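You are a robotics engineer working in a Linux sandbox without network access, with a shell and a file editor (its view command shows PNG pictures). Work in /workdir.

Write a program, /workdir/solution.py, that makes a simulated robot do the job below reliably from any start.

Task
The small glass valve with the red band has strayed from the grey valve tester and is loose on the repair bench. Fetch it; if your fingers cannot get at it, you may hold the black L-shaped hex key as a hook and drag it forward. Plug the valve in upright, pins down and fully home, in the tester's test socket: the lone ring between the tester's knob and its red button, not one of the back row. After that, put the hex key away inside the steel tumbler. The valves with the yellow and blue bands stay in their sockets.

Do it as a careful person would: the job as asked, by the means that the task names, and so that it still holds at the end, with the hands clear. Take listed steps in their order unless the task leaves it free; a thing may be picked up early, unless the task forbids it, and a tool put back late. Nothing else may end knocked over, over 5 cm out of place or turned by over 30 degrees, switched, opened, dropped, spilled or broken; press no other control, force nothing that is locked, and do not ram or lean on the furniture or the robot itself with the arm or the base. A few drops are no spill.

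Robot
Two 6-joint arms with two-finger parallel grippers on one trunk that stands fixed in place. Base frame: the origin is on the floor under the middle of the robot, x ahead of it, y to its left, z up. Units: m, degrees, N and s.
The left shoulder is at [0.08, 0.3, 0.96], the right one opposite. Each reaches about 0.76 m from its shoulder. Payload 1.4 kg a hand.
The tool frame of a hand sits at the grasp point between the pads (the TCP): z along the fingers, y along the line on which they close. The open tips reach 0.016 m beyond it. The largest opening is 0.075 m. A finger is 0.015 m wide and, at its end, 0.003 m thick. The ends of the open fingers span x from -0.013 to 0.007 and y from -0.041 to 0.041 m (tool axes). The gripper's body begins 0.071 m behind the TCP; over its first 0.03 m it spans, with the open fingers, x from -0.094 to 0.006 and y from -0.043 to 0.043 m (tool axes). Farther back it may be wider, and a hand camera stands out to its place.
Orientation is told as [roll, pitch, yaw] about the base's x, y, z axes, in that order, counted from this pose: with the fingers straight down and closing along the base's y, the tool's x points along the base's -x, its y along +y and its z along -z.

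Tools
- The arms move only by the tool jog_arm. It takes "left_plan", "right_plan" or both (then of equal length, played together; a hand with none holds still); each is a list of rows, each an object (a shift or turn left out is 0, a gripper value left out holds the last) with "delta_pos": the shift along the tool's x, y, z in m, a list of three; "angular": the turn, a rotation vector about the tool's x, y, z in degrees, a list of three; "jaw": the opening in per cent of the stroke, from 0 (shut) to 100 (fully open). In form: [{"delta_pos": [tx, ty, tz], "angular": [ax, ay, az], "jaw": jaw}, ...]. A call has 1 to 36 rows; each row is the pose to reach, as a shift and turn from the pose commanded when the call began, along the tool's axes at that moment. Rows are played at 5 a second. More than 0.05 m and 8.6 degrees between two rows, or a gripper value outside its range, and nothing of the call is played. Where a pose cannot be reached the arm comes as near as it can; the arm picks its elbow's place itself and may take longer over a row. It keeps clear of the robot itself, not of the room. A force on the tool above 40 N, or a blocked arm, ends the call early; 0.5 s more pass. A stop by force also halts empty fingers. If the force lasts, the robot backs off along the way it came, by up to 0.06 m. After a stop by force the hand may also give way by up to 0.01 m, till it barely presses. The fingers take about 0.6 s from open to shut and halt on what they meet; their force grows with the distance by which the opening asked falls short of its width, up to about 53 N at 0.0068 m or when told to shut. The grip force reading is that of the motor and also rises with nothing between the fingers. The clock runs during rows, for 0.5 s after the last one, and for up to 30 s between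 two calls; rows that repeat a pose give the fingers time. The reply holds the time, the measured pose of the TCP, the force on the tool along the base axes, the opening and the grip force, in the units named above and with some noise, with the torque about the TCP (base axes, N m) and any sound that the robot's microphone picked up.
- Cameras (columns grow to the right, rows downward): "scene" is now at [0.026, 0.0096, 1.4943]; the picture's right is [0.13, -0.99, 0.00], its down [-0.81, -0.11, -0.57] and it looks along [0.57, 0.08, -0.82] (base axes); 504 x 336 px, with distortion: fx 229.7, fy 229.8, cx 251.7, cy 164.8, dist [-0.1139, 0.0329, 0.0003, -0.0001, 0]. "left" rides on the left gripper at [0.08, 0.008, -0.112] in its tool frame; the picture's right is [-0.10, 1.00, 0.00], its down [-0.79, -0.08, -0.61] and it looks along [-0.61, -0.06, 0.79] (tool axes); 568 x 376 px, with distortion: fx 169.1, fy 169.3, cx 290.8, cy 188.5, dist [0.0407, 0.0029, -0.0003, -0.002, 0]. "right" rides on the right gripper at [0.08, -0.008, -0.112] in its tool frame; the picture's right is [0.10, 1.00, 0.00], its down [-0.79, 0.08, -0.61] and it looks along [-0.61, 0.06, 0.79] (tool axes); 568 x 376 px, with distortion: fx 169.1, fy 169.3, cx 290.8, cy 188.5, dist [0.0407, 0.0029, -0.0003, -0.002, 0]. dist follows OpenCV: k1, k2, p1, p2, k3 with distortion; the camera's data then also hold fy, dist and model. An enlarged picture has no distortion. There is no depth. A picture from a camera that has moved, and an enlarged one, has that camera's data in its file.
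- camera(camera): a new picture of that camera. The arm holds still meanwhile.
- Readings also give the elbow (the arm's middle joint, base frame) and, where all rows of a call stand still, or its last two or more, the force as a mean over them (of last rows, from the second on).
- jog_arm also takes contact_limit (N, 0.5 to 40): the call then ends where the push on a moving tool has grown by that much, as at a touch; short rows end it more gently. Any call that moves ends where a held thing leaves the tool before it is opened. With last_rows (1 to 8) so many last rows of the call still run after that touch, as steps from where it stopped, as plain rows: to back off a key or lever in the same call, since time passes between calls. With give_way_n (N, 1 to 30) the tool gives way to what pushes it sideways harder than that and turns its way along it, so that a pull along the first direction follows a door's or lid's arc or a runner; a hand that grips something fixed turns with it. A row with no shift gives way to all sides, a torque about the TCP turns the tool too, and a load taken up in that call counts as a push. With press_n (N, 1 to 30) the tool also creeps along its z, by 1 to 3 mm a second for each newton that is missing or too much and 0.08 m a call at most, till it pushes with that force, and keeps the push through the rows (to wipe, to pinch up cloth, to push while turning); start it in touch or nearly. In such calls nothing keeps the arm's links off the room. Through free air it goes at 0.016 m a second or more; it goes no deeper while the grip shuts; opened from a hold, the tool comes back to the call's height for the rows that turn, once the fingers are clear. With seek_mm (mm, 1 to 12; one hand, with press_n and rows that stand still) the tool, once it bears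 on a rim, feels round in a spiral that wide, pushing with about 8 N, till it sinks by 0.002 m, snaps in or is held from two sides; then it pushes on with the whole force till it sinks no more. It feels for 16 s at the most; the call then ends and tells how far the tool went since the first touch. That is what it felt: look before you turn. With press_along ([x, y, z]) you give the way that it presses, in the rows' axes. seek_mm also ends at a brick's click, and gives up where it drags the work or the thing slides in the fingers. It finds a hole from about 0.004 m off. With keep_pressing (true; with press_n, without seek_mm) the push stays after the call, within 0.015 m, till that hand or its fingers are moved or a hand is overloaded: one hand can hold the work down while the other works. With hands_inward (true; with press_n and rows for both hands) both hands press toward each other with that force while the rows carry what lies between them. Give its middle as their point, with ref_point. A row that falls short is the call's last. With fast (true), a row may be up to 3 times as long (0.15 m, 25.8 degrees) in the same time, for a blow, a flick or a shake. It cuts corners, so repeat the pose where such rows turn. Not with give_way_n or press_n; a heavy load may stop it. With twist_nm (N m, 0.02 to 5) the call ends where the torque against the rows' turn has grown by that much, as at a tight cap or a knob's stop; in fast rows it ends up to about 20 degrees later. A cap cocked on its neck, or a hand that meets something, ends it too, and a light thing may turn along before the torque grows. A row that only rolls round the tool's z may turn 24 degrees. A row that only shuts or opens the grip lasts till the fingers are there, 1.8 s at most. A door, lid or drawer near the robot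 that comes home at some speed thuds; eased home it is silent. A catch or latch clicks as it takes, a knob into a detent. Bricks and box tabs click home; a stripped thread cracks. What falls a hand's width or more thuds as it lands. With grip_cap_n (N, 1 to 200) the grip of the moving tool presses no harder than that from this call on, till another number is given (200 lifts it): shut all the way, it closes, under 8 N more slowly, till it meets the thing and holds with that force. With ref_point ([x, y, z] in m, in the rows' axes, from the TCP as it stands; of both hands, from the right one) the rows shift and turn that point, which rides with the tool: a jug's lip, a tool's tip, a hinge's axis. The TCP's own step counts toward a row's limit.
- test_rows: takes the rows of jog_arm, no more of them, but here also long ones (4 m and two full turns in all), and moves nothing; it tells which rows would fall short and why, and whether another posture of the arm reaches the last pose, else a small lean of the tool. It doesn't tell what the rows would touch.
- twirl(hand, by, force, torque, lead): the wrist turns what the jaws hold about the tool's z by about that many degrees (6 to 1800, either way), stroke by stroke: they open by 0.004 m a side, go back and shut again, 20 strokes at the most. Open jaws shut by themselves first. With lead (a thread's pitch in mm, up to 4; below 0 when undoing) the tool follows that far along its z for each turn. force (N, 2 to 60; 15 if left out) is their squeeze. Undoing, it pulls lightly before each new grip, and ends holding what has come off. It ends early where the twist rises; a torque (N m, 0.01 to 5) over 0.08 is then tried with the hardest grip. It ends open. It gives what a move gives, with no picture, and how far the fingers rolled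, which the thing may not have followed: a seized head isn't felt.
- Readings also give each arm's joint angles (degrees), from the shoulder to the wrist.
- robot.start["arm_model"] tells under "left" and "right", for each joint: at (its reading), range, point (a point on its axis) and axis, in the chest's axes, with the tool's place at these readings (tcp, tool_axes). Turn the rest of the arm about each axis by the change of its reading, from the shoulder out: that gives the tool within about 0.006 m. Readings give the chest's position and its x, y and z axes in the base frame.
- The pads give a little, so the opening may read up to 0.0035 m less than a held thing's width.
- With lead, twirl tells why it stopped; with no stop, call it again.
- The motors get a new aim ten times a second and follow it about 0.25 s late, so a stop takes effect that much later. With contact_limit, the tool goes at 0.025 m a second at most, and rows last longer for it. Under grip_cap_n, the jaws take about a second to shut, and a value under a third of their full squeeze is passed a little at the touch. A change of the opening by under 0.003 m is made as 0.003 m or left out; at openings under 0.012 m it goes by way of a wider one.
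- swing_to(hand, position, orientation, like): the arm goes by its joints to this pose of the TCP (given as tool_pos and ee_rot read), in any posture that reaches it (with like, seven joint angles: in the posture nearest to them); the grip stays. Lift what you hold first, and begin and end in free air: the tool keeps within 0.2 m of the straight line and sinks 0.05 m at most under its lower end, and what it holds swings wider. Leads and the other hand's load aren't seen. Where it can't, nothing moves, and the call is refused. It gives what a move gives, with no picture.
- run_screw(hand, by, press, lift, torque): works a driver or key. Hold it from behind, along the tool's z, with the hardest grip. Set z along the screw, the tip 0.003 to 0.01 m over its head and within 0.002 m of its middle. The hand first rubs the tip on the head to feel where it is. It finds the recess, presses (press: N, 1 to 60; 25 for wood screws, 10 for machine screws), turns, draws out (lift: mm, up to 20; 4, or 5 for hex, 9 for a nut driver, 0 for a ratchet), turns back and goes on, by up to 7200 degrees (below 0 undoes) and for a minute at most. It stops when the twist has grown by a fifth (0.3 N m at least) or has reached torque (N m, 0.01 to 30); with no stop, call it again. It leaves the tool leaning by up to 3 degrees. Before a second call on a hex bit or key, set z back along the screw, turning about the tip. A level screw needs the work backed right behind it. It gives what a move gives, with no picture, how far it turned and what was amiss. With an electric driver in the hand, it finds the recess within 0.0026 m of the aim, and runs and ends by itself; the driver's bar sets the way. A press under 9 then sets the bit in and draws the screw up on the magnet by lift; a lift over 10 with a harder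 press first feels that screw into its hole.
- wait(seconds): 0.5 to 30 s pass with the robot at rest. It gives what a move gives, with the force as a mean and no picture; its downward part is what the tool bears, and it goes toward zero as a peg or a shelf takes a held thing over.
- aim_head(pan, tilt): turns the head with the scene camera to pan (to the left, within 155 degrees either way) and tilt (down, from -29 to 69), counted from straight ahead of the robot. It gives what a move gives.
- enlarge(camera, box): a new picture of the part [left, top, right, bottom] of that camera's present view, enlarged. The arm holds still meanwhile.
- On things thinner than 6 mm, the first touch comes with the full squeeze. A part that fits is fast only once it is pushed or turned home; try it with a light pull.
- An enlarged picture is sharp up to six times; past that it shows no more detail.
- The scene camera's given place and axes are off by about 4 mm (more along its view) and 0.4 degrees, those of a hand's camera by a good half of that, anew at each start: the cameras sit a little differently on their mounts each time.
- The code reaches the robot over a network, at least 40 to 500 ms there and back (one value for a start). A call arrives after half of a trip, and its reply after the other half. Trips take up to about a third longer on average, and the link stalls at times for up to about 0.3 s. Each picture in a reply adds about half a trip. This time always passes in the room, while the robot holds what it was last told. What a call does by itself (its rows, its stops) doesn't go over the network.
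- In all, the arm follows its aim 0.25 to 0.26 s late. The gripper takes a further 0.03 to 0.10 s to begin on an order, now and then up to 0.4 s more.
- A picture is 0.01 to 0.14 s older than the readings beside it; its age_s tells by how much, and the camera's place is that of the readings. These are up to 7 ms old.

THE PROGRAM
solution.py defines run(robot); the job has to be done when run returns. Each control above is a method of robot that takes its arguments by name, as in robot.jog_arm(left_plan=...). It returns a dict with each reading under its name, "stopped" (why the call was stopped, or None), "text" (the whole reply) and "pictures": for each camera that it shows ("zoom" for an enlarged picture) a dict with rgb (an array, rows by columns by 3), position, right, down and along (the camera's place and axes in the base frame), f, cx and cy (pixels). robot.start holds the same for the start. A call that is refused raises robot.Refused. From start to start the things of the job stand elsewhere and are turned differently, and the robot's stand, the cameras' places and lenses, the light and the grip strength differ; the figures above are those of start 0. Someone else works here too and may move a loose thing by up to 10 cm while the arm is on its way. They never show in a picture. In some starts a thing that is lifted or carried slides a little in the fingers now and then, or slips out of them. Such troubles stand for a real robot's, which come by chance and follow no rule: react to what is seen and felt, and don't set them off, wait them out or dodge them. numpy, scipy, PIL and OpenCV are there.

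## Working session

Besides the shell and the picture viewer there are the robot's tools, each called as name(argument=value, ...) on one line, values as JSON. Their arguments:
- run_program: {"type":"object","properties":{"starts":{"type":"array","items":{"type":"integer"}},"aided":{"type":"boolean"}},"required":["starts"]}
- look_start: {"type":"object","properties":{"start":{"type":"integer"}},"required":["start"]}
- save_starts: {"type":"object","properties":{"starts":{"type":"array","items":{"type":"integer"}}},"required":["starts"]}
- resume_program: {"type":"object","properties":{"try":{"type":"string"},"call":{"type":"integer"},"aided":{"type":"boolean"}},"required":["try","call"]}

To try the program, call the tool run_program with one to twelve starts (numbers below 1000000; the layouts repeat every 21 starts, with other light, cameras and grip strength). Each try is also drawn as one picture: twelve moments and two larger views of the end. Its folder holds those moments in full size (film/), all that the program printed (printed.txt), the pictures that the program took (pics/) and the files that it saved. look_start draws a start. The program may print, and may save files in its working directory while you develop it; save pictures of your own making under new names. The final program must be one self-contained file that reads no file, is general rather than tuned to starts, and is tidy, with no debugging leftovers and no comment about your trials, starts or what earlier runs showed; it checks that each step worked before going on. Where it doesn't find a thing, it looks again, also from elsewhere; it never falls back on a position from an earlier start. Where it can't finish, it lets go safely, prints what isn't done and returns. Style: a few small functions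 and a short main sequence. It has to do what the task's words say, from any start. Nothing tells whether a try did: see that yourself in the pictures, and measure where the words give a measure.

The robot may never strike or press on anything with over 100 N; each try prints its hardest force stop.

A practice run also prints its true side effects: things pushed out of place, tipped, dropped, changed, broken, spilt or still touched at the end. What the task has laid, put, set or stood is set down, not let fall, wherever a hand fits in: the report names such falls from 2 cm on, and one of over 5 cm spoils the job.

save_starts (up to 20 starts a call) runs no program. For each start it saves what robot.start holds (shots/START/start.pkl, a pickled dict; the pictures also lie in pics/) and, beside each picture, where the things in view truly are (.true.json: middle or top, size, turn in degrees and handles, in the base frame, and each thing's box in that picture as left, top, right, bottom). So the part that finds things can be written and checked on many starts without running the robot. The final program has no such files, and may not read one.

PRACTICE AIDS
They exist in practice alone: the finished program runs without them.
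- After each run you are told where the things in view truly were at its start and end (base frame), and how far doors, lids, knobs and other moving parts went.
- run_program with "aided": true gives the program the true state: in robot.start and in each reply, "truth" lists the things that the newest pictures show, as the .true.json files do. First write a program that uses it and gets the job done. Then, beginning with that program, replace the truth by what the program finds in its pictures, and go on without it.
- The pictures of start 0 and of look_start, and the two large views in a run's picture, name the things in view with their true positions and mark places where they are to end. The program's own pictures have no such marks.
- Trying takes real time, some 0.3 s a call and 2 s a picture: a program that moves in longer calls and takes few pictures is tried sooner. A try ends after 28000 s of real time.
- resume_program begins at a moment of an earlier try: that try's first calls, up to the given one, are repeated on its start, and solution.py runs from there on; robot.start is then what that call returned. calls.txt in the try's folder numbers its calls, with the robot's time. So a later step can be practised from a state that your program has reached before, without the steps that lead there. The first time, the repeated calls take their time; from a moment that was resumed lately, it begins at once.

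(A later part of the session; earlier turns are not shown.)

```bash
cd /workdir && cat src/d_find.py src/e_plan.py
```

```text
# ---------------------------------------------------------------- finding the loose things
# The valve's frame has its origin at the pins' tips and z toward its top. The key's frame has
# its origin in the bend, z along the long arm and the short arm along y.

VALVE_RADIUS, BAND = 0.0107, np.array([0.0098, 0.0168])
KEY_LONG, KEY_SHORT, KEY_HALF = 0.092, 0.033, 0.0025
KEY_BODY = np.array([KEY_SHORT * Y, 0 * Z, KEY_LONG * Z])
TUMBLER_RADIUS, TUMBLER_BORE = 0.0372, 0.0315
TUMBLER_RIM, TUMBLER_FLOOR = BENCH + 0.087, BENCH + 0.005
WORK_AREA = np.array([[-0.19, -0.45], [0.19, 0.55]])


def lying(position, heading, flip=0):
    """Pose of a thing whose z lies level toward a heading; its x points down unless flipped."""
    return pose(shift=position) @ about(Z, heading) @ about(Y, 90) @ about(Z, flip)


def in_work_area(points):
    return ((points[..., :2] > WORK_AREA[0]) & (points[..., :2] < WORK_AREA[1])).all(-1)


def on_tester(points, margin=0.0):
    return (np.abs(points[..., :2] - [0.05, -0.04]) < np.array([0.11, 0.2]) + margin).all(-1)


def bench_cells(height, step):
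    cells = grid(*(np.arange(low, high, step) for low, high in WORK_AREA.T), [height])
    return cells[~on_tester(cells)]


def band_outline(eye):
    """The red band's outline as seen from a point, in the valve's frame."""
    edge = np.degrees(np.arccos(min(1, VALVE_RADIUS / size(eye[:2]))))
    arc = about(Z, bearing(eye) + edge * np.linspace(-0.8, 0.8, 10))[:, :3, 0]
    sides = about(Z, bearing(eye) + edge * np.repeat([1, -1], 6))[:, :3, 0]
    heights = np.r_[np.repeat(BAND, 10), np.tile(np.linspace(*BAND, 10)[2:-2], 2)]
    tangents = np.r_[np.cross(Z, arc), np.cross(arc, Z), np.outer(np.repeat([1, -1], 6), Z)]
    return VALVE_RADIUS * np.r_[arc, arc, sides] + np.outer(heights, Z), tangents


def trace_band(view, start, doubt):
    """Fit the valve's pose to the red band's edges. doubt: how far the band may be turned about,
    and shifted along, the axes of start. Returns the pose and the share of edges that fit."""
    middle = pose(shift=BAND.mean() * Z)
    radius = VALVE_RADIUS * view.lens[0, 0] / size((start @ middle)[:3, 3] - view.eye)
    slope, values = slopes(view.rgb @ RED, max(0.8, radius / 30)), np.zeros(6)

    def valve(values):
        return start @ middle @ pose(values[..., :3], values[..., 3:]) @ inverse(middle)

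    for reach in np.maximum(radius * np.array([0.4, 0.3, 0.2, 0.12, 0.08, 0.05]), 1.5):
        at = valve(values)
        points, tangents = band_outline(place(inverse(at), view.eye[None])[0])
        pixels, normals, _ = outline_in(view, place(at, points), tangents @ at[:3, :3].T)
        steps = np.linspace(-reach, reach, 41)
        found = sample(slope, pixels[:, None] + steps[:, None] * normals[:, None])
        across = (found * normals[:, None]).sum(-1)
        peak, offsets = across.max(1), steps[across.argmax(1)]
        good = (peak > max(0.8, 0.2 * np.percentile(peak, 70))) & (np.abs(offsets) < reach)
        if good.sum() < 8:
            return at, 0
        values, _, _ = estimate(
            lambda values: (view.project(place(valve(values), points)) * normals).sum(-1)[..., good],
            ((pixels * normals).sum(-1) + offsets)[good], 0.3 + 0.2 * np.abs(offsets[good]),
            np.zeros(6), np.diag(doubt) ** 2)
    return valve(values), (good & (np.abs(offsets) < 0.5 + radius / 25)).mean()


def red_spots(view):
    """Middles and areas of the red patches."""
    strength = cv2.GaussianBlur(view.rgb @ RED, (0, 0), 0.8)
    spots, areas = blobs((cv2.GaussianBlur(view.redness(), (0, 0), 1) > 0.4) & (strength > 8))
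    return spots[areas > 8], areas[areas > 8]


def spot_valve(camera, view):
    """The valve, standing or lying on the bench or on the tester, by its red band; or None."""
    for pixel, area in zip(*red_spots(view)):
        level = 0 if on_tester(view.on_level(pixel, 0.012)[0]) else BENCH
        spot = view.on_level(pixel, level + 0.013)[0]
        scale = size(spot - view.eye) / view.lens[0, 0]
        off_button = size(pixel - view.project(MARKS["button"][0] + 0.004 * Z)[0])
        if in_work_area(spot) and 4e-5 < area * scale ** 2 < 8e-4 and off_button * scale > 0.015:
            valve, share = fit_valve(camera.zoom(spot, 0.15), spot, level)
            if share > 0.7:
                return valve
    return None


def nearest_red(view, point):
    """The pixel in the middle of the band-sized red patch that lies nearest to a point."""
    spots, areas = red_spots(view)
    spots = spots[areas * (size(point - view.eye) / view.lens[0, 0]) ** 2 > 4e-5]
    return spots[np.argmin(size(spots - view.project(point)))] if len(spots) else None


def fit_valve(view, spot, level):
    """Pose of a valve whose band shows near a spot, and the share of the band's edges that fit."""
    pixel = nearest_red(view, spot)
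    if pixel is None:
        return None, 0
    away = (spot - view.eye) / size(spot - view.eye)
    upright = view.on_level(pixel, level + BAND.mean())[0] + 0.008 * away * [1, 1, 0] / size(away[:2])
    flat = view.on_level(pixel, level + 1.6 * VALVE_RADIUS)[0] * [1, 1, 0] + (level + VALVE_RADIUS) * Z
    starts = [(pose(shift=upright), [0.5, 0.5, 0.01, 0.004, 0.004, 0.001])]
    starts += [(lying(flat, heading), [20, 2, 0.01, 0.001, 0.004, 0.004]) for heading in range(0, 180, 30)]
    valve, share = max((trace_band(view, start @ pose(shift=-BAND.mean() * Z), doubt) for start, doubt in starts),
                       key=lambda fit: fit[1])
    if valve[2, 2] > 0.7:
        return pose(shift=valve[:3, 3] * [1, 1, 0] + level * Z), share
    ends = valve @ pose([[0, 0, 0], [180, 0, 0]], [[0, 0, 0], [0, 0, BAND.sum()]])
    probes = grid([0], [-0.017, 0, 0.017], np.linspace(0.032, 0.052, 8))
    one, glass, other = np.split(view.at(view.brightness(), place(ends, probes)), 3, -1)
    return ends[np.argmax(np.nan_to_num(np.minimum(abs(glass - one), abs(glass - other))).sum(-1))], share


def key_score(view, light, keys):
    """How much darker than the bench beside and beyond it every stretch of these keys looks."""
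    line = np.r_[np.outer(np.linspace(0.012, KEY_LONG - 0.004, 9), Z),
                 np.outer(np.linspace(0.012, KEY_SHORT - 0.004, 3), Y)]
    beside = 0.0075 * np.repeat([Y, Z], [9, 3], axis=0)
    beyond = np.array([(KEY_LONG + 0.006) * Z, (KEY_SHORT + 0.006) * Y, -0.008 * Z, -0.008 * Y])
    values = view.at(light, place(keys, np.r_[line, line + beside, line - beside, beyond]))
    middle, one, other, ends = np.split(values, [12, 24, 36], -1)
    stretches = (np.minimum(one, other) - middle).reshape(-1, 4, 3).mean(-1)
    parts = np.clip(np.c_[stretches, ends - middle[:, [8, 11, 0, 9]]], -0.2, 0.6)
    return np.nan_to_num(parts.min(-1) + parts[:, :4].mean(-1))


def polish(score, best, turns, steps):
    """Nudge a pose along the bench, and about the vertical, toward a higher score."""
    for turn, step in zip(turns, steps):
        nudges = grid(*[np.arange(-3, 4) * step] * 2, np.unique(np.arange(-2, 3) * turn))
        here = best[:3, 3]
        poses = pose(nudges[:, 2:] * Z, here + nudges * [1, 1, 0]) @ pose(shift=-here) @ best
        scores = score(poses)
        best = poses[np.argmax(scores)]
    return best, scores.max()


def likeliest_key(view):
    """The best match for a thin dark L on the bench, and its score."""
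    light, cells = cv2.GaussianBlur(view.brightness(), (0, 0), 0.7), bench_cells(BENCH + KEY_HALF, 0.003)
    around = view.at(light, cells[:, None] + 0.009 * circle(8))
    ridge = np.nan_to_num(np.minimum(around[:, :4], around[:, 4:]).max(1) - view.at(light, cells))
    cells = cells[np.argsort(-ridge)[:min(600, 1 + (ridge > 0.2).sum())]]
    headings, flips = grid(np.arange(0, 360, 6), [0, 180]).T
    keys = (lying(cells[:, None], headings, flips) @ pose(shift=-0.012 * Z)).reshape(-1, 4, 4)
    rough = keys[np.argsort(-key_score(view, light, keys))[:4]]
    return max((polish(lambda keys: key_score(view, light, keys), key, (2, 0.7), (0.0015, 0.0005))
                for key in rough), key=lambda found: found[1])


def spot_key(camera, view):
    """The key's pose on the bench, or None."""
    key, score = likeliest_key(view)
    if score > 0.55:
        key, score = likeliest_key(camera.zoom(place(key, KEY_BODY).mean(0), 0.22))
    return key if score > 0.85 else None


def likeliest_tumbler(view):
    """The best match for a shiny ring round a darker inside, and its score."""
    slope, ring = slopes(view.brightness(), 1), circle(28)

    def score(poses):
        inner = view.project(place(poses, TUMBLER_BORE * ring - 0.0055 * Z))
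        outer = view.project(place(poses, TUMBLER_RADIUS * ring - 0.002 * Z))
        normals = (np.roll(inner, 1, -2) - np.roll(inner, -1, -2))[..., ::-1] * [1, -1]
        normals /= size(normals)[..., None] + 1e-9
        inner, outer = ((found * normals).sum(-1) / (size(found) + 0.015)
                        for found in (sample(slope, inner), sample(slope, outer)))
        return (2 * inner * np.abs(inner) + outer ** 2).mean(-1) / 3

    cells = bench_cells(TUMBLER_RIM, 0.0035)
    poses = pose(shift=cells[view.shows(view.project(cells))])
    if not len(poses):
        return None, 0
    return polish(score, poses[np.argmax(score(poses))], (0, 0), (0.001, 0.0003))


def spot_tumbler(camera, view):
    """The pose of the tumbler's rim, or None."""
    rim, score = likeliest_tumbler(view)
    if score > 0.5:
        rim, score = likeliest_tumbler(camera.zoom(rim[:3, 3], 0.3))
    return rim if score > 0.55 else None


# ---------------------------------------------------------------- planning

def block(middle, half=(0, 0), radius=0.0, top=0.0, hollow=-1.0):
    """An upright obstacle: a box with rounded edges, or a tube if it has a hollow radius."""
    return [*middle[:2], *half, radius, top, hollow]


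FLOORS = [block((0, 0), (9, 9), top=BENCH), block((0.05, -0.04), (0.11, 0.2))]  # bench and panel
FITTINGS = [block(MARKS["knob"][0], radius=0.016, top=0.02),
            block((-0.003, -0.145), (0.004, 0.055), 0.012, 0.012),              # buttons and switch
            block((0.115, 0.045), (0, 0.025), 0.013, 0.062)]                    # the other valves
# Only the strip of bench in front of the tester is taken to be bare: low gear may stand beside
# the tester, tall gear farther off.
LOW_GEAR = [block((0.46, 0), (0.5, 9), top=BENCH + 0.048)]
TALL_GEAR = [block((0.7, 0), (0.5, 9), top=0.15), block((0.4, -0.8), (0.48, 0.47), top=0.07),
             block((0.4, -1.02), (0.5, 0.47), top=0.18)]


def clearance(points, blocks):
    """The least distance of a set of points (the last axis but one) from the obstacles."""
    least = np.inf
    for x, y, half_x, half_y, radius, top, hollow in blocks:
        out = np.abs(points[..., :2] - [x, y]) - [half_x, half_y]
        across = size(np.maximum(out, 0)) + np.minimum(out.max(-1), 0)
        beside = np.maximum(across - radius, hollow - across) if hollow > 0 else across - radius
        least = np.minimum(least, np.maximum(beside, points[..., 2] - top).min(-1, initial=np.inf))
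    return least


def finger_points(opening):
    """Rows of points round the fingers, from their tips to their roots."""
    tip = grid([-0.008, 0.007], opening / 2 + np.array([0, 0.003]), [0.016])
    root = grid([-0.085, 0], opening / 2 + np.array([0, 0.03]), [-0.071])
    finger = np.linspace(tip, root, 7)
    return np.concatenate([finger, finger * [1, -1, 1]], 1)


def hand_clearance(arm, tools, opening, blocks):
    """How far the hand and its camera stay from the obstacles; the fingertips are left out."""
    body = grid(np.linspace(-0.094, 0.006, 4), np.linspace(-0.045, 0.045, 4), [-0.071, -0.1])
    wrist = np.vstack([0.035 * circle(6) + [-0.044, 0, z] for z in (-0.14, -0.19)])
    camera = place(arm.mount, grid([-0.014, 0.014], [-0.014, 0.014], [-0.026, 0]))
    stalk = np.linspace(camera.mean(0), [-0.02, 0, -0.14], 5)
    fingers = finger_points(opening)
    bulk = place(tools, np.r_[body, wrist, camera, stalk, fingers[3:].reshape(-1, 3)])
    slim = place(tools, fingers[1:3].reshape(-1, 3))
    return np.minimum(clearance(bulk, blocks + LOW_GEAR + TALL_GEAR), clearance(slim, blocks))


def rate(arm, tools, opening, blocks):
    """A merit for room and ease at each of these tool poses; -inf for impossible ones."""
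    merits = np.full(len(tools), -np.inf)
    wrists = place(tools, np.array([[-0.044, 0, -0.167]]))[:, 0]
    tips = place(tools, finger_points(opening)[0])
    left = np.flatnonzero((size(wrists - arm.shoulder()) < 0.64) & (wrists[:, 2] > tools[:, 2, 3])
                          & (clearance(tips, FLOORS) > -0.004))
    room = np.minimum(hand_clearance(arm, tools[left], opening, FLOORS + blocks), clearance(tips[left], blocks))
    left, room = left[room > 0.002], room[room > 0.002]
    if len(left):
        joints, reached = arm.solve(tools[left])
        ease = -20 / np.maximum(arm.chain.leeway(joints), 2) - np.abs(joints[:, 4] - 90) / 60
        merits[left] = np.where(reached, ease - 0.02 / np.minimum(room, 0.025), -np.inf)
    return merits


@dataclass
class Choices:
    """Poses to choose from, each with a merit."""
    poses: np.ndarray
    merits: np.ndarray

    @staticmethod
    def only(one):
        return Choices(one[None], np.zeros(1))


def options(arm, thing, places, holds, blocks):
    """Tool poses, and their merits, by the thing's place, its spin and the hold on it."""
    tools = (places.poses[:, None] @ thing.spins)[:, :, None] @ holds.poses
    merits = rate(arm, tools.reshape(-1, 4, 4), thing.gape, blocks).reshape(tools.shape[:3])
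    return tools, merits + places.merits[:, None, None] + holds.merits


def best_tool(arm, thing, places, hold, blocks):
    """The best tool pose at which a thing, held so, is at one of the places."""
    tools, merits = options(arm, thing, places, Choices.only(hold), blocks)
    if np.isinf(merits.max()):
        raise Trouble(f"the {arm.side} hand has no room there with the {thing.name}")
    return tools.reshape(-1, 4, 4)[np.argmax(merits)]


def plan(arms, thing, at, targets, blocks):
    """An arm and a hold that take a thing to a target, and None. Where that can't be done well
    in one go, they take it to a resting place for a second go, which is returned instead."""
    def table(places):
        return np.array([options(arm, thing, places, thing.holds, blocks)[1].max(1) for arm in arms])

    takes, puts = table(Choices.only(at)), table(targets).max(1, keepdims=True)
    totals = takes + puts
    if totals.max() < -10:
        free = clearance(place(thing.rests.poses, thing.body), blocks) > 0.03
        rests = table(thing.rests) + np.where(free, 0, -np.inf)[:, None]
        totals = np.concatenate([totals, takes + rests + (rests + puts).max((0, 2))[:, None] - 3], 1)
    if np.isinf(totals.max()):
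        raise Trouble(f"no hand gets at the {thing.name}")
    arm, rest, hold = np.unravel_index(np.argmax(totals), totals.shape)
    return arms[arm], thing.holds.poses[hold], thing.rests.poses[rest - 1] if rest else None


def travel(arm, goal):
    """Go to these joint angles by a way that keeps the hand and its load over everything."""
    lifts = grid(*[np.arange(0, 33, 4)] * 2)
    lifts = lifts[np.argsort(lifts.sum(1), kind="stable")]
    starts, ends = (end - lift[:, None] * SHOULDER_DOWN for end, lift in zip((arm.commanded, goal), lifts.T))
    tools, everything = arm.tool(np.linspace(starts, ends, 16)), [block((0, 0), (9, 9), top=0.066)]
    tips = place(tools, np.r_[finger_points(arm.opening)[0], arm.load])
    room = np.minimum(hand_clearance(arm, tools, arm.opening, everything),
                      clearance(tips, everything + TALL_GEAR)).min(0)
    room[np.minimum(arm.chain.leeway(starts), arm.chain.leeway(ends)) < 0] = -1
    best = np.argmax(np.minimum(room, 0.025))
    arm.go(starts[best], ends[best], goal)


def lookouts(arm):
    """Joint angles high over the bench from which the hand's camera looks down at it."""
    x, y, z, turn, lean, roll = grid([-0.2, -0.12, -0.04, 0.04], np.arange(-0.3, 0.5, 0.09), [0.14, 0.19],
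                                     [-25, 0, 25], [0, 22, 44], [-70, -35, 0, 35, 70]).T
    points = np.c_[x, y, z]
    tools = pointing(points, bearing(points - arm.shoulder()) + turn, lean, roll)
    joints, reached = arm.solve(tools[hand_clearance(arm, tools, STROKE, FITTINGS) > 0.05])
    return joints[reached & (arm.chain.leeway(joints) > 8)]


def in_sight(arm, joints, points):
    """Which of the points the hand's camera would see, past its own fingers, from these angles."""
    local = place(inverse(arm.tool(joints) @ arm.mount), points)
    across, down = np.moveaxis(local[..., :2] / np.maximum(local[..., 2:], 1e-6), -1, 0)
    return (np.abs(across) < 1.4) & (-0.95 < down) & (down < np.abs(across) / 3 - 0.15) & (size(local) < 0.45)


def survey(arm, count):
    """Lookouts that together show the bench round the tester from the right and from the left,
    so that nothing stays hidden behind the gear on it."""
    joints, cells = lookouts(arm), bench_cells(BENCH, 0.03)
    rays = (arm.tool(joints) @ arm.mount)[:, None, :3, 3] - cells
    slants = rays / size(rays)[..., None] @ np.array([[-0.1, -0.7, 0.7], [-0.1, 0.7, 0.7]]).T
    shown = in_sight(arm, joints, cells)[..., None] * np.maximum(slants, 0) ** 8
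    unseen = np.exp(-size(cells - 0.1 * X) ** 2 / 0.1)[:, None] * np.ones(2)
    for _ in range(count):
        best = np.argmax((shown * unseen).sum((1, 2)))
        unseen *= 1 - shown[best]
        yield joints[best]


def spread_out(rows, count):
    """So many of the rows as differ most from each other, beginning with a middling one."""
    chosen = [np.argmin(size(rows - rows.mean(0)))] if len(rows) else []
    while len(chosen) < min(count, len(rows)):
        chosen.append(np.argmax(size(rows[:, None] - rows[chosen]).min(1)))
    return rows[chosen]
```

```bash
cd /workdir && cat src/f_things.py src/g_job.py; echo ------; cat dev/build.sh dev/hook.py dev/x1.py dev/dl.py dev/vw.py dev/lv.py
```

```text
# ---------------------------------------------------------------- how the things are handled

@dataclass
class Thing:
    name: str
    spot: object                    # finds its pose in a view
    body: np.ndarray                # points that outline it
    spins: np.ndarray               # turns that leave it looking the same
    holds: Choices                  # tool poses in its frame
    rests: Choices                  # where it may be put down between two holds
    gape: float                     # the jaws' opening on the way to it
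    width: tuple                    # between these readings the jaws hold it


def the_valve():
    lean, depth = grid(np.arange(25, 100, 4), [0, 0.009]).T
    holds = pointing(0.043 * Z, 0, lean) @ pose(shift=np.outer(-depth, Z))
    rests = pose(shift=[[-0.035, 0.135, 0], [-0.035, 0.045, 0], [0.045, 0.125, 0], [0.045, 0.045, 0]])
    return Thing("valve", spot_valve, np.array([0 * Z, 0.066 * Z]), about(Z, np.arange(0, 360, 6)),
                 Choices(holds, -60 * depth - np.abs(lean - 45) / 25), Choices(rests, np.zeros(len(rests))), 0.055, (0.015, 0.025))


def the_key():
    """Pinched near one end of its long arm, with the fingers slanting toward the other, it can be
    turned on end. Pinched in the middle, it can at least be laid down in a better place."""
    pinches = np.r_[grid([KEY_LONG - 0.012], [0], [0, 10, 20, 30]), grid([0.016], [180], [0, 10, 20, 30]),
                    grid([KEY_LONG / 2], [0, 180], [-40, -20, 0])]
    along, heading, slant = np.repeat(pinches, 6, axis=0).T
    flip, tilt = np.tile(grid([0, 180], [-12, 0, 12]), (len(pinches), 1)).T
    hands = about(X, tilt) @ pointing([0, 0, 0], heading, -slant)
    corners = place(hands, finger_points(0)[0, [0, 2]])
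    lowest = corners[np.arange(len(hands)), np.argmin(corners[..., 2], axis=1)]
    holds = inverse(lying([0, 0, 0], 0, flip)) @ pose(shift=np.outer(along, X) - KEY_HALF * Z - lowest) @ hands
    y, turn, flip = grid(np.arange(-0.15, 0.3, 0.1), np.arange(0, 360, 30), [0, 180]).T
    rests = lying(np.outer(y, Y) + [-0.125, 0, BENCH + KEY_HALF], turn, flip) @ pose(shift=-KEY_BODY.max(0) / 2)
    return Thing("key", spot_key, KEY_BODY, np.eye(4)[None], Choices(holds, -heading / 360 - np.abs(tilt) / 8),
                 Choices(rests, np.zeros(len(rests))), 0.021, (0.002, 0.008))


def inside(tumbler):
    """Poses of the key on end in the tumbler, just over its floor, bend down or tip down."""
    spin, tilt, over, height = grid(np.arange(0, 360, 10), [-12, 0, 12], [0, 180], [0.005, 0.01, 0.015]).T
    middles = tumbler[:3, 3] * [1, 1, 0] + np.outer(TUMBLER_FLOOR + height + KEY_LONG / 2, Z)
    centring = pose(shift=np.outer(np.where(over, -0.007, -0.013), Y) - KEY_LONG / 2 * Z)
    poses = pose(shift=middles) @ about(Z, spin) @ about(Y, over + tilt) @ centring
    return Choices(poses, -np.abs(tilt) / 24 - 100 * height)


VALVE, KEY = the_valve(), the_key()
SEATED = pose(shift=-0.005 * Z)     # the valve, fully home in the test socket


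# ---------------------------------------------------------------- the robot at the bench

def park(arm):
    """Fold the arm up, out of the scene camera's view."""
    side, pan = (1 if arm.side == "left" else -1), arm.robot.start["head pan, tilt"][0]
    joints = np.array([arm.chain.leftward * side * max(side * pan + 60, 30), -30, 120, 30, 90, 0])
    if np.abs(joints - arm.commanded).max() > 1:
        travel(arm, joints)


def find_tester(robot):
    """The tester's pose in the base frame."""
    camera, (pan, tilt) = Camera(robot, "scene", camera_pose), robot.start["head pan, tilt"]
    for turn, nod in ((0, 0), (15, -8), (-15, -8), (45, 0), (-45, 0)):
        if turn:
            robot.aim_head(pan=pan + turn, tilt=tilt + nod)
        rough = guess_tester(camera.look())
        if rough is not None:
            tester = locate_tester(camera.zoom(place(rough, 0.05 * X[None])[0], 0.46), rough)
            if tester is not None:
                return tester
    raise Trouble("the tester is not in sight")


def calibrate(arm):
    """Learn the arm's errors from several views of the tester."""
    joints, good = lookouts(arm), 0
    marks = np.array([middle for middle, _ in MARKS.values()])
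    for lookout in spread_out(joints[in_sight(arm, joints, marks).sum(-1) >= 4], 14):
        travel(arm, lookout)
        arm.look()
        good += len(arm.marks_seen) >= 3
        if good == 6:
            arm.calibrated = True
            return
    raise Trouble(f"the {arm.side} hand's camera does not find the tester")


class Workplace:
    """The calibrated arms, the scene camera and the tumbler that stands in the way."""

    def __init__(self, robot, arms):
        for arm in arms:
            arm.go(arm.chain.solve(pose(shift=0.16 * Z) @ arm.tool(), arm.joints)[0])
            park(arm)
        base = inverse(find_tester(robot))
        self.scene = Camera(robot, "scene", lambda picture: base @ camera_pose(picture))
        for arm in arms:
            arm.base = base
        self.arms = [arm for arm in arms if len(lookouts(arm)) > 50]
        self.tumbler = self.find("tumbler", spot_tumbler)

    def blocks(self):
        return FITTINGS + [block(self.tumbler[:2, 3], radius=TUMBLER_RADIUS, top=TUMBLER_RIM, hollow=TUMBLER_BORE)]

    def make_way_for(self, arm):
        for other in self.arms:
            if other is not arm:
                park(other)

    def scene_views(self):
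        self.make_way_for(None)
        self.scene.look()
        for y in (0.24, -0.14, 0.44, -0.36):
            yield self.scene, self.scene.zoom(np.array([0, y, BENCH]), 0.52)

    def hand_views(self):
        for arm in self.arms:
            self.make_way_for(arm)
            if not arm.calibrated:
                calibrate(arm)
            for lookout in survey(arm, 8):
                travel(arm, lookout)
                yield arm.camera, arm.look()

    def find(self, name, spot):
        for views in (self.scene_views(), self.hand_views()):
            for camera, view in views:
                at = spot(camera, view)
                if at is not None:
                    return at
        raise Trouble(f"the {name} is nowhere to be seen")


# ---------------------------------------------------------------- picking up and putting down

def look_again(arm, joints, spot, point):
    """Look for a thing from above these angles, if need be with the hand rolled to one side."""
    for roll in (0, 70, -70):
        lookout = joints + [0, -11, 0, 0, 0, roll]
        if arm.chain.leeway(lookout) > 2 and in_sight(arm, lookout, point[None])[0]:
            travel(arm, lookout)
            at = spot(arm.camera, arm.look())
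            if at is not None:
                return at
    return None


def check_grip(arm):
    if not arm.thing.width[0] < arm.opening < arm.thing.width[1]:
        name, arm.thing = arm.thing.name, None
        raise Trouble(f"the {name} is not in the fingers")


def grasp(arm, thing, tool, hold):
    joints = arm.reach(tool)
    above = joints - 5 * SHOULDER_DOWN
    arm.set_jaws(thing.gape)
    travel(arm, above)
    arm.settle(above)
    if place(tool, finger_points(0)[0])[:, 2].min() < BENCH + 0.001:
        arm.lower(joints - 0.8 * SHOULDER_DOWN)
        arm.press(3)
        arm.set_jaws(thing.width[1] + 0.004)
        arm.press(3)
    else:
        arm.lower(joints)
    arm.set_jaws(0)
    arm.thing, arm.hold = thing, hold @ inverse(tool) @ arm.tool()
    check_grip(arm)
    arm.lift(5)
    check_grip(arm)


def release(arm):
    gape, arm.thing = arm.thing.gape, None
    arm.set_jaws(gape)
    arm.lift(7)


def put_down(work, arm, places):
    joints = arm.reach(best_tool(arm, arm.thing, places, arm.hold, work.blocks()))
    travel(arm, joints - 3 * SHOULDER_DOWN)
    arm.settle(joints - 1.5 * SHOULDER_DOWN)
    arm.press(3)
    release(arm)


def fetch(work, thing, targets):
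    """Get a thing into a hand that can take it to one of the targets; returns that arm."""
    at = None
    for _ in range(8):
        if at is None:
            at = work.find(thing.name, thing.spot)
        arm, hold, rest = plan(work.arms, thing, at, targets, work.blocks())
        work.make_way_for(arm)
        if not arm.calibrated:
            calibrate(arm)
            continue
        planned = place(at, thing.body)
        joints = arm.reach(best_tool(arm, thing, Choices.only(at), hold, work.blocks()))
        at = look_again(arm, joints, thing.spot, planned[0])
        if at is None or size(place(at, thing.body) - planned).max() > 0.012:
            continue
        grasp(arm, thing, best_tool(arm, thing, Choices.only(at), hold, work.blocks()), hold)
        if rest is None:
            return arm
        put_down(work, arm, Choices.only(rest))
        at = rest
    raise Trouble(f"the {thing.name} could not be picked up")


# ---------------------------------------------------------------- the job

def view_of_socket(arm):
    arm.look()
    return arm.correct(arm.camera.zoom(0.02 * Z, 0.15))


def measure_valve(arm):
    """Update the hold from a picture of the valve in the fingers, over the socket."""
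    view = view_of_socket(arm)
    valve, share = trace_band(view, arm.tool() @ inverse(arm.hold), [1, 3, 0.01, 0.004, 0.002, 0.004])
    if share > 0.6:
        arm.hold = inverse(valve) @ arm.tool()


def plug_valve(work):
    arm = fetch(work, VALVE, Choices.only(SEATED))

    def over_socket(shift):
        return arm.reach(best_tool(arm, VALVE, Choices.only(pose(shift=shift)), arm.hold, work.blocks()))

    travel(arm, over_socket(0.03 * Z))
    for force, x, y in ((20, 0, 0), (28, 0, 0), (28, 0.003, 0), (28, -0.003, 0)):
        arm.settle(over_socket(0.016 * Z))
        check_grip(arm)
        measure_valve(arm)
        arm.settle(over_socket([x, y, 0.01]))
        arm.sounds = ""
        arm.press(force, seek_mm=5)
        if "snap" in arm.sounds:
            break
        arm.lift(3)
    else:
        raise Trouble("the valve does not snap into the socket")
    release(arm)
    valve, share = trace_band(view_of_socket(arm), SEATED, [1, 1, 0.01, 0.001, 0.001, 0.004])
    if share < 0.5 or size(valve[:3, 3] - SEATED[:3, 3]) > 0.003:
        raise Trouble("the valve does not sit in the socket")


def stow_key(work):
    arm = fetch(work, KEY, inside(work.tumbler))
    for _ in range(3):
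        joints, planned = arm.reach(best_tool(arm, KEY, inside(work.tumbler), arm.hold, work.blocks())), work.tumbler
        travel(arm, joints - 14 * SHOULDER_DOWN)
        work.scene.look()
        seen = spot_tumbler(work.scene, work.scene.zoom(planned[:3, 3] + 0.04 * Z, 0.45))
        work.tumbler = work.find("tumbler", spot_tumbler) if seen is None else seen
        if size(gap(planned, work.tumbler)[:3]) < 0.012:
            break
    joints = arm.reach(best_tool(arm, KEY, inside(work.tumbler), arm.hold, work.blocks()))
    arm.settle(joints - 13 * SHOULDER_DOWN)
    check_grip(arm)
    arm.lower(joints)
    release(arm)


def let_go(work):
    """Set down what a hand still holds, and take the hands out of the way."""
    for arm in work.arms:
        if arm.thing and arm.opening > arm.thing.width[0]:
            put_down(work, arm, arm.thing.rests)
        arm.thing = None
        arm.set_jaws(max(arm.opening, 0.055))
        park(arm)


def persist(step, work):
    for _ in range(3):
        try:
            return step(work)
        except Trouble as trouble:
            print(f"Trying again, as {trouble}.")
            let_go(work)
    step(work)


def run(robot):
    work = Workplace(robot, [Arm(robot, side) for side in ("left", "right")])
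    persist(plug_valve, work)
    persist(stow_key, work)
    let_go(work)
------
#!/bin/bash
# build.sh [experiment.py]: concatenates src/ (plus dev hook and experiment) into solution.py
cd /workdir
if [ -n "$1" ]; then cat src/[a-z]_*.py dev/hook.py "$1" > solution.py; else cat src/[a-z]_*.py > solution.py; fi
python3 -m py_compile solution.py

# ---- dev only
import pickle, time
np.set_printoptions(precision=2,suppress=True,linewidth=220)
class Spy:
    def __init__(s,r): s.r=r;s.log=[];s.start=r.start;s.Refused=r.Refused;s.notes=[];s.truth=r.start.get('truth')
    def __getattr__(s,n):
        def f(**k):
            r=getattr(s.r,n)(**k);s.log.append((n,k,r));s.last=r
            if r.get('truth'): s.truth=r['truth']
            return r
        return f
    def keep(s,tag,**k): s.notes.append((tag,len(s.log),k))
    def save(s): pickle.dump((s.start,s.log,s.notes),open('log.pkl','wb'))
experiment=main=run
def run(robot):
    spy=Spy(robot)
    try: experiment(spy)
    finally: spy.save()
# valve from truth, extra pictures for data
_init=Workplace.__init__
def _i(s,robot,arms):
    global WORK,SPY
    WORK,SPY=s,robot;_init(s,robot,arms)
Workplace.__init__=_i
def true_valve():
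    al=[t for l in SPY.log for t in l[2].get('truth') or []]
    g=lambda n:next(np.array(t['centre']) for t in al if t['name']==n)
    so,kn=g('valve tester test socket'),g('heater voltage knob');S=pose(np.round((bearing(kn-so)-90)/5)*5*Z,[so[0],so[1],.89])
    for t in SPY.log[-1][2].get('truth') or []:
        c=place(inverse(S),np.array([t['centre']]))[0]
        if t['name']=='banded valve' and not(abs(c[0]-.115)<.002 and abs(c[2]-.028)<.002): return c,t['tilt']
    return None,None
def _spot(camera,view):
    c,tilt=true_valve()
    if c is None: return None
    camera.zoom(c,.2)
    if tilt>20: raise SystemExit('valve fell')
    return pose(shift=c-.033*Z)
VALVE.spot=_spot
def measure_valve(arm):
    view_of_socket(arm);c,tilt=true_valve()
    WORK.scene.look();WORK.scene.zoom(.03*Z,.15)
    v=arm.tool()@inverse(arm.hold);arm.hold=inverse(pose(shift=c-place(v,.033*Z[None])[0])@v)@arm.tool()
def trace_band(view,start,doubt): return start,1
_rel=release
def release(arm):
    if arm.thing is KEY: WORK.scene.look();WORK.scene.zoom(arm.tool()[:3,3],.25)
    _rel(arm)
_low=Arm.lower
def _l(s,j):
    if s.thing is KEY: s.camera.look();s.camera.zoom(place(s.tool(),s.load).mean(0),.2)
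    _low(s,j)
Arm.lower=_l
def experiment(spy):
    main(spy);WORK.scene.look();WORK.scene.zoom(.03*Z,.15);WORK.scene.zoom(WORK.tumbler[:3,3],.2)
import sys,pickle,json,glob,time,os
sys.path.insert(0,'/workdir/dev')
for f in sorted(glob.glob('/workdir/src/[a-z]_*.py')): exec(open(f).read())
from mont import mont
np.set_printoptions(precision=2,suppress=True,linewidth=200)
def dots(v,sets,k=1,gain=1,crop=None):
    im=np.clip(255*(v.rgb[...,::-1]/255*gain)**.7,0,255).astype(np.uint8);im=cv2.resize(im,None,fx=k,fy=k,interpolation=cv2.INTER_CUBIC)
    for P,c in sets:
        for u in (v.project(P)+.5)*k-.5: cv2.circle(im,tuple((np.clip(u,-1e4,1e4)*8).astype(int).tolist()),8,c,-1,cv2.LINE_AA,3)
    if crop is not None:
        u=(v.project(crop[0])[0]*k).astype(int);w=crop[1];h=int(w*.662);im=cv2.copyMakeBorder(im,w,w,w,w,0);u=np.clip(u,0,np.array(im.shape[1::-1])-2*w)+w;im=im[u[1]-h:u[1]+h,u[0]-w:u[0]+w]
    return im
# collects (call, View, truth) for every picture of a logged run, using the solution.py that made it
__name__='x'
exec(open('/workdir/dev/rp.py').read())
def views_of(d):
    f=d+'/views.pkl'
    if not os.path.exists(f):
        src=open(d+'/solution.py').read().split('# ---- dev only')[0];ns={'__name__':'builtins'};exec(src,ns)
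        global R,LOUD
        R=Replay(d);LOUD=False;out={};old=ns['View'].__post_init__
        def init(v):
            old(v)
            for j in range(max(0,R.i-3),R.i):
                if any(p is v.picture for p in (R.log[j][2].get('pictures') or {}).values()) and (j==R.i-1):
                    out[j+1]=(j+1,R.log[j][1]['camera'],R.log[j][0],v.pose.copy(),{n:t for n,t in R.truth.items()})
        ns['View'].__post_init__=init;ns['print']=lambda *a,**k:0
        try: ns['run'](R)
        except BaseException as e: pass
        pickle.dump(list(out.values())[2:],open(f,'wb'))
    log=pickle.load(open(d+'/log.pkl','rb'))[1]
    return [(i,cam+('*' if kind=='enlarge' else ''),View(list(log[i-1][2]['pictures'].values())[0],P),tr) for i,cam,kind,P,tr in pickle.load(open(f,'rb'))]
# lv.py RUN cols width calls... : montage of logged pictures (calls may be RUNGLOB:call)
import sys,pickle,glob,cv2,numpy as np
from mont import mont
L={};ims=[];run=sys.argv[1]
for a in sys.argv[4:]:
    if ':' in a: run,a=a.split(':')
    if run not in L: L[run]=pickle.load(open(glob.glob(f'/workdir/runs/*{run}*/log.pkl')[0],'rb'))[1]
    p=L[run][int(a)-1][2].get('pictures') or {}
    for n,q in p.items():
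        im=(255*(q['rgb'][...,::-1]/255)**.7).astype(np.uint8);cv2.putText(im,f'{run}:{a} {n}',(5,18),0,.55,(0,255,255),1);ims.append(im)
mont(ims,cols=int(sys.argv[2]),w=int(sys.argv[3]))
```

```bash
cd /workdir && cat dev/rp.py dev/t7.py dev/res.py; ls runs/016_start12 runs/016_start12/*; cat shots/0/*.true.json shots/0/pics/*scene*.true.json 2>/dev/null | head -c 3500; nproc
```

```text
# replay a logged run with the current src, printing diagnostics: rp.py RUNGLOB [-q]
exec(open('/workdir/dev/dl.py').read())
import builtins
QUIET=()
class End(BaseException): pass
class Replay:
    class Refused(Exception): pass
    def __init__(s,d):
        s.start,s.log,_=pickle.load(open(d+'/log.pkl','rb'));s.i=0;s.truth={};s.dir=d
        al=[t for r in [s.start]+[l[2] for l in s.log] for t in r.get('truth') or []]
        g=lambda n:next((np.array(t['centre']) for t in al if t['name']==n),None)
        so,kn=g('valve tester test socket'),g('heater voltage knob')
        v0=next(t for t in al if t['name']=='banded valve' and t['centre'][2]<.86);s.S=pose(v0['yaw']*Z,v0['centre'])@pose(shift=[-.074,-.26,.037]) if so is None or kn is None else pose(np.round((bearing(kn-so)-90)/5)*5*Z,[so[0],so[1],.89])
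        s.eat(s.start)
    def eat(s,r):
        for t in r.get('truth') or []:
            c=place(inverse(s.S),np.array([t['centre']]))[0]
            n={'banded valve':'valve','hex key':'key','steel tumbler':'tumbler'}.get(t['name'])
            if n is None or(n=='valve' and abs(c[0]-.115)<.002 and abs(c[2]-.028)<.002 and min(abs(c[1]-.07),abs(c[1]-.02))<.002):continue
            s.truth[n]=(c,t,s.i)
    def tr(s,n):
        if n not in s.truth: return '?'
        c,t,i=s.truth[n];return f"{(c*1e3).round().astype(int)} yaw{t['yaw']:.0f} tilt{t['tilt']}"+('' if i==s.i else f'@{i}')
    def __getattr__(s,n):
        def f(**k):
            if s.i>=len(s.log): raise End('log over')
            m,kk,r=s.log[s.i]
            if m!=n: raise End(f'diverged at {s.i+1}: {n} vs {m}')
            s.i+=1;old=dict(s.truth);s.eat(r);s.last=r
            for q in old:
                if size(old[q][0]-s.truth[q][0])>.004 and q+'MOVE' not in QUIET: say('  moved',q,s.tr(q))
            if r.get('stopped') or r.get('heard'): say('!',(r.get('stopped') or '')[:75],r.get('heard'))
            return r
        return f
def say(*a):
    if LOUD: builtins.print(R.i,*a)
def wrap(name,after,obj=None):
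    f=getattr(obj,name) if obj else globals()[name]
    def g(*a,**k):
        r=f(*a,**k);after(r,*a,**k);return r
    if obj: setattr(obj,name,g)
    else: globals()[name]=g
    return g
mm=lambda v:(np.asarray(v)*1e3).round(1)
mid=lambda th,at:place(at,{'valve':np.array([[0,0,.033]]),'key':np.array([[0,.0155,.045]])}[th])[0]
def instrument():
    wrap('calibrate',lambda r,a:say('cal',a.side,r,a.errors[:9].round(1),mm(a.errors[9:12]).round()))
    wrap('likeliest_key',lambda r,v:say('key %.2f'%r[1],mm(mid('key',r[0])).round(),R.tr('key')) if r[1]>.6 and v.lens[0,0]>300 else 0)
    wrap('likeliest_tumbler',lambda r,v:say('tum %.2f'%r[1],mm(r[0][:2,3]).round(),R.tr('tumbler')) if r[1]>.45 else 0)
    wrap('fit_valve',lambda r,v,sp,l:say('valve %.2f'%r[1],mm(sp).round() if r[0] is None else mm(mid('valve',r[0])),R.tr('valve') if r[1]>.5 else ''))
    wrap('plan',lambda r,arms,th,*a:say('plan',th.name,r[0].side,'hold',int(np.argmin(size((th.holds.poses-r[1]).reshape(-1,16)))),None if r[2] is None else mm(r[2][:2,3])))
    wrap('check_grip',lambda r,a:say('grip %.1f'%(a.opening*1e3),mm(mid(a.thing.name,a.tool()@inverse(a.hold)))))
    def mv(r,a):
        v=a.tool()@inverse(a.hold);say('measured',mm(mid('valve',v)),np.degrees(v[:2,2]).round(1),a.marks_seen,R.tr('valve'))
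    wrap('measure_valve',mv)
    wrap('press',lambda r,a,f,**k:say('pressed',f,mm(a.tool()[:3,3]) if not a.thing else mm((a.tool()@inverse(a.hold))[:3,3]),'tips',mm(place(a.tool(),finger_points(a.opening)[0])[:,2].min()-BENCH)),Arm)
def load(d):
    exec(open(d+'/solution.py').read(),globals());Spy.save=lambda s:0
def replay(d,loud=True):
    global R,LOUD
    R=Replay(d);LOUD=loud;builtins.print('==',d.split('/')[-1],len(R.log),'calls')
    try: run(R)
    except End as e: builtins.print('END',e)
    except Exception as e: builtins.print('TROUBLE',e)
if __name__=='__main__':
    for d in sorted(glob.glob(f'/workdir/runs/{sys.argv[1]}')):
        load(d);instrument();replay(d)
exec(open('/workdir/dev/dl.py').read())
class R: pass
def layout(s):
    T={}
    for c in ['scene','left','right']:
        for t in json.load(open(f'/workdir/shots/{s}/pics/000_{c}.true.json'))['things']:
            if t['name']!='banded valve' or t['centre'][2]<.9: T[t['name']]=t
    V=T['banded valve'];S=pose(V['yaw']*Z,V['centre'])@pose(shift=[-.074,-.26,.037])
    r=R();r.start=pickle.load(open(f'/workdir/shots/{s}/start.pkl','rb'))
    arms=[Arm(r,x) for x in('left','right')]
    for a in arms:a.base=inverse(S)
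    return r,arms,T,S
if __name__=='__main__':
  for s in [int(x) for x in sys.argv[1:]]:
    r,arms,T,S=layout(s);I=inverse(S)
    tum=pose(shift=place(I,np.array([T['steel tumbler']['centre']]))[0]*[1,1,0]+TUMBLER_RIM*Z) if 'steel tumbler' in T else pose(shift=[-.1,-.15,TUMBLER_RIM])
    blocks=FITTINGS+[block(tum[:2,3],radius=TUMBLER_RADIUS,top=TUMBLER_RIM,hollow=.031)]
    marks=np.array([m for m,_ in MARKS.values()]);t=time.time();L=[lookouts(a) for a in arms]
    n=[int(((sight(a,l,marks)>0).sum(-1)>=4).sum()) for a,l in zip(arms,L)];print(s,'lookouts',[len(l) for l in L],n,'%.1f'%(time.time()-t))
    def show(thing,at,tg):
        t=time.time()
        try:
            a,h,rest=plan(arms,thing,at,tg,blocks)
            g=best_tool(a,thing,Choices.only(at),h,blocks);e=best_tool(a,thing,tg if rest is None else Choices.only(rest),h,blocks)
            lean=lambda g:np.degrees(np.arccos(-g[2,2]))
            print('  ',thing.name,a.side,'rest',None if rest is None else rest[:2,3],'pick %.0f %.1f'%(lean(g),rate(a,g[None],thing.gape,blocks)[0]),a.reach(g).round(),'put %.0f %.1f z%.0f'%(lean(e),rate(a,e[None],thing.gape,blocks)[0],(e@inverse(h))[2,3]*1e3),a.reach(e).round(),'%.1fs'%(time.time()-t))
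            if rest is not None: show(thing,rest,tg)
        except Trouble as e: print('  ',e)
    show(VALVE,pose(shift=[.074,.26,BENCH]),Choices.only(SEATED))
    if 'hex key' in T:
        p=r.start['pictures']['scene'];k=T['hex key'];c=place(I,np.array([k['centre']]))[0];c[2]=BENCH+KEY_HALF
        hd=place(I,np.array(k['handles']))[0]
        y=k['yaw']-T['banded valve']['yaw'];d=about(Z,y)[:3,0]
        show(KEY,lying(c,y,0)@pose(shift=-KEY_BODY.max(0)/2),inside(tum))
exec(open('/workdir/dev/e0.py').read())
E2=np.eye(6)[1]
def stash(robot,name,arms,**k):
    pickle.dump((robot.start,[{f:getattr(a,f) for f in('errors','spread','base','commanded','joints')} for a in arms],k),open(f'/workdir/dev/{name}.pkl','wb'));print('stash at call',len(robot.log))
def unstash(robot,name):
    st,ds,k=pickle.load(open(f'/workdir/dev/{name}.pkl','rb'));robot.start=st
    arms=[Arm(robot,s) for s in('left','right')]
    for a,d in zip(arms,ds): a.__dict__.update(d)
    return arms,k
def truevalve(robot):
    return [(t['centre'],t['tilt']) for t in robot.truth or [] if t['name']=='banded valve' and abs(t['centre'][0]-.741)>.003]
runs/016_start12/calls.txt
runs/016_start12/film.png
runs/016_start12/log.pkl
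runs/016_start12/printed.txt
runs/016_start12/solution.py

runs/016_start12:
calls.txt
film
film.png
log.pkl
pics
printed.txt
solution.py

runs/016_start12/film:
00_0s.png
01_6s.png
02_11s.png
03_11s.png
04_11s.png
05_15s.png
06_19s.png
07_23s.png
08_29s.png
09_29s.png
10_30s.png
11_31s.png

runs/016_start12/pics:
000_left.json
000_left.png
000_right.json
000_right.png
000_scene.json
000_scene.png
007_scene.json
007_scene.png
008_zoom.json
008_zoom.png
010_scene.json
010_scene.png
011_zoom.json
011_zoom.png
013_scene.json
013_scene.png
014_zoom.json
014_zoom.png
016_scene.json
016_scene.png
017_zoom.json
017_zoom.png
020_scene.json
020_scene.png
021_zoom.json
021_zoom.png
{"time_s": 0.0, "things": [{"name": "banded valve", "centre": [0.7, 0.32, 0.853], "size": [0.021, 0.021, 0.066], "yaw": 0.0, "tilt": 0, "foot_top_z": [0.82, 0.886], "box": [194, 103, 201, 115]}, {"name": "valve tester test socket", "centre": [0.626, 0.06, 0.892], "size": [0.026, 0.026, 0.003], "yaw": -90.0, "tilt": 0, "foot_top_z": [0.89, 0.893], "box": [255, 119, 263, 125]}, {"name": "hex key", "centre": [0.509, 0.281, 0.822], "size": [0.095, 0.036, 0.005], "yaw": 118.0, "tilt": 0, "foot_top_z": [0.82, 0.825], "handles": [[0.527, 0.28, 0.822]], "box": [183, 145, 207, 160]}, {"name": "steel tumbler", "centre": [0.524, -0.029, 0.864], "size": [0.076, 0.074, 0.087], "yaw": 42.0, "tilt": 0, "foot_top_z": [0.82, 0.907], "box": [271, 135, 294, 164]}, {"name": "pickup winder crank", "centre": [0.548, -0.37, 0.895], "handles": [[0.531, -0.388, 0.895]], "moves": "turns", "axis": [1.0, 0.0, 0.0], "pivot": [0.566, -0.34, 0.895], "now": 0.0, "shut_open": [0.0, 360.0], "box": [368, 142, 374, 147]}, {"name": "heater voltage knob", "centre": [0.626, 0.155, 0.899], "handles": [[0.626, 0.155, 0.903]], "moves": "turns",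 "axis": [0.0, 0.0, -1.0], "pivot": [0.626, 0.155, 0.89], "now": 0.0, "shut_open": [0.0, 120.0], "box": [229, 114, 237, 122]}, {"name": "valve tester power switch", "centre": [0.626, -0.14, 0.896], "handles": [[0.619, -0.14, 0.899]], "moves": "turns", "axis": [0.0, -1.0, 0.0], "pivot": [0.626, -0.14, 0.895], "now": -7.0, "shut_open": [-7.0, 7.0]}, {"name": "shorts test button", "centre": [0.621, -0.085, 0.894], "handles": [[0.621, -0.085, 0.897]], "moves": "slides", "axis": [0.0, 0.0, -1.0], "now": -0.0, "shut_open": [0.0, 0.003]}, {"name": "pickup bobbin", "centre": [0.716, -0.34, 0.895], "moves": "turns", "axis": [1.0, 0.0, 0.0], "pivot": [0.706, -0.34, 0.895], "now": 0.0, "shut_open": [0.0, 360.0]}, {"name": "crimping lever", "centre": [0.599, -0.55, 1.007], "handles": [[0.561, -0.55, 1.053]], "moves": "turns", "axis": [0.0, -1.0, 0.0], "pivot": [0.696, -0.55, 0.892], "now": -50.0, "shut_open": [-50.0, 3.0], "box": [441, 113, 480, 126]}, {"name": "emission test button", "centre": [0.621, -0.03, 0.894], "handles": [[0.621, -0.03, 0.897]], "moves": "slides", "axis": [0.0, 0.0, -1.0], "now": -0.0, "shut_open": [0.0, 0.003]}, {"name": "small parts drawer", "centre": [0.636, 0.5, 0.716], "handles": [[0.45, 0.5, 0.73]], "moves": "slides", "axis": [-1.0, 0.0, 0.0], "now": 0.0, "shut_open": [0.0, 0.3], "box": [130, 158, 204, 179]}, {"name": "banded valve", "centre": [0.741, 0.13, 0.918], "size": [0.021, 0.021, 0.066], "yaw": -90.0, "tilt": 0, "foot_top_z": [0.885, 0.951], "box": [242, 87, 247, 101]}, {"name": "solder reel", "centre": [0.766, 0.42, 0.834], "size": [0.054, 0.054, 0.028], "yaw": 0.0, "tilt": 0, "foot_top_z": [0.82, 0.848]}, {"name": "waxing sponge", "centre": [0.536, -0.67, 0.836], "corners": [[0.497, -0.633, 0.823], [0.487, -0.692, 0.837], [0.575, -0.707, 0.849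], [0.585, -0.648, 0.823]], "top_z": 0.852}, {"name": "banded valve", "centre": [0.741, 0.08, 0.918], "size": [0.021, 0.021, 0.066], "yaw": -90.0, "tilt": 0, "foot_top_z": [0.885, 0.951], "box": [254, 87, 260, 102]}]}2
```

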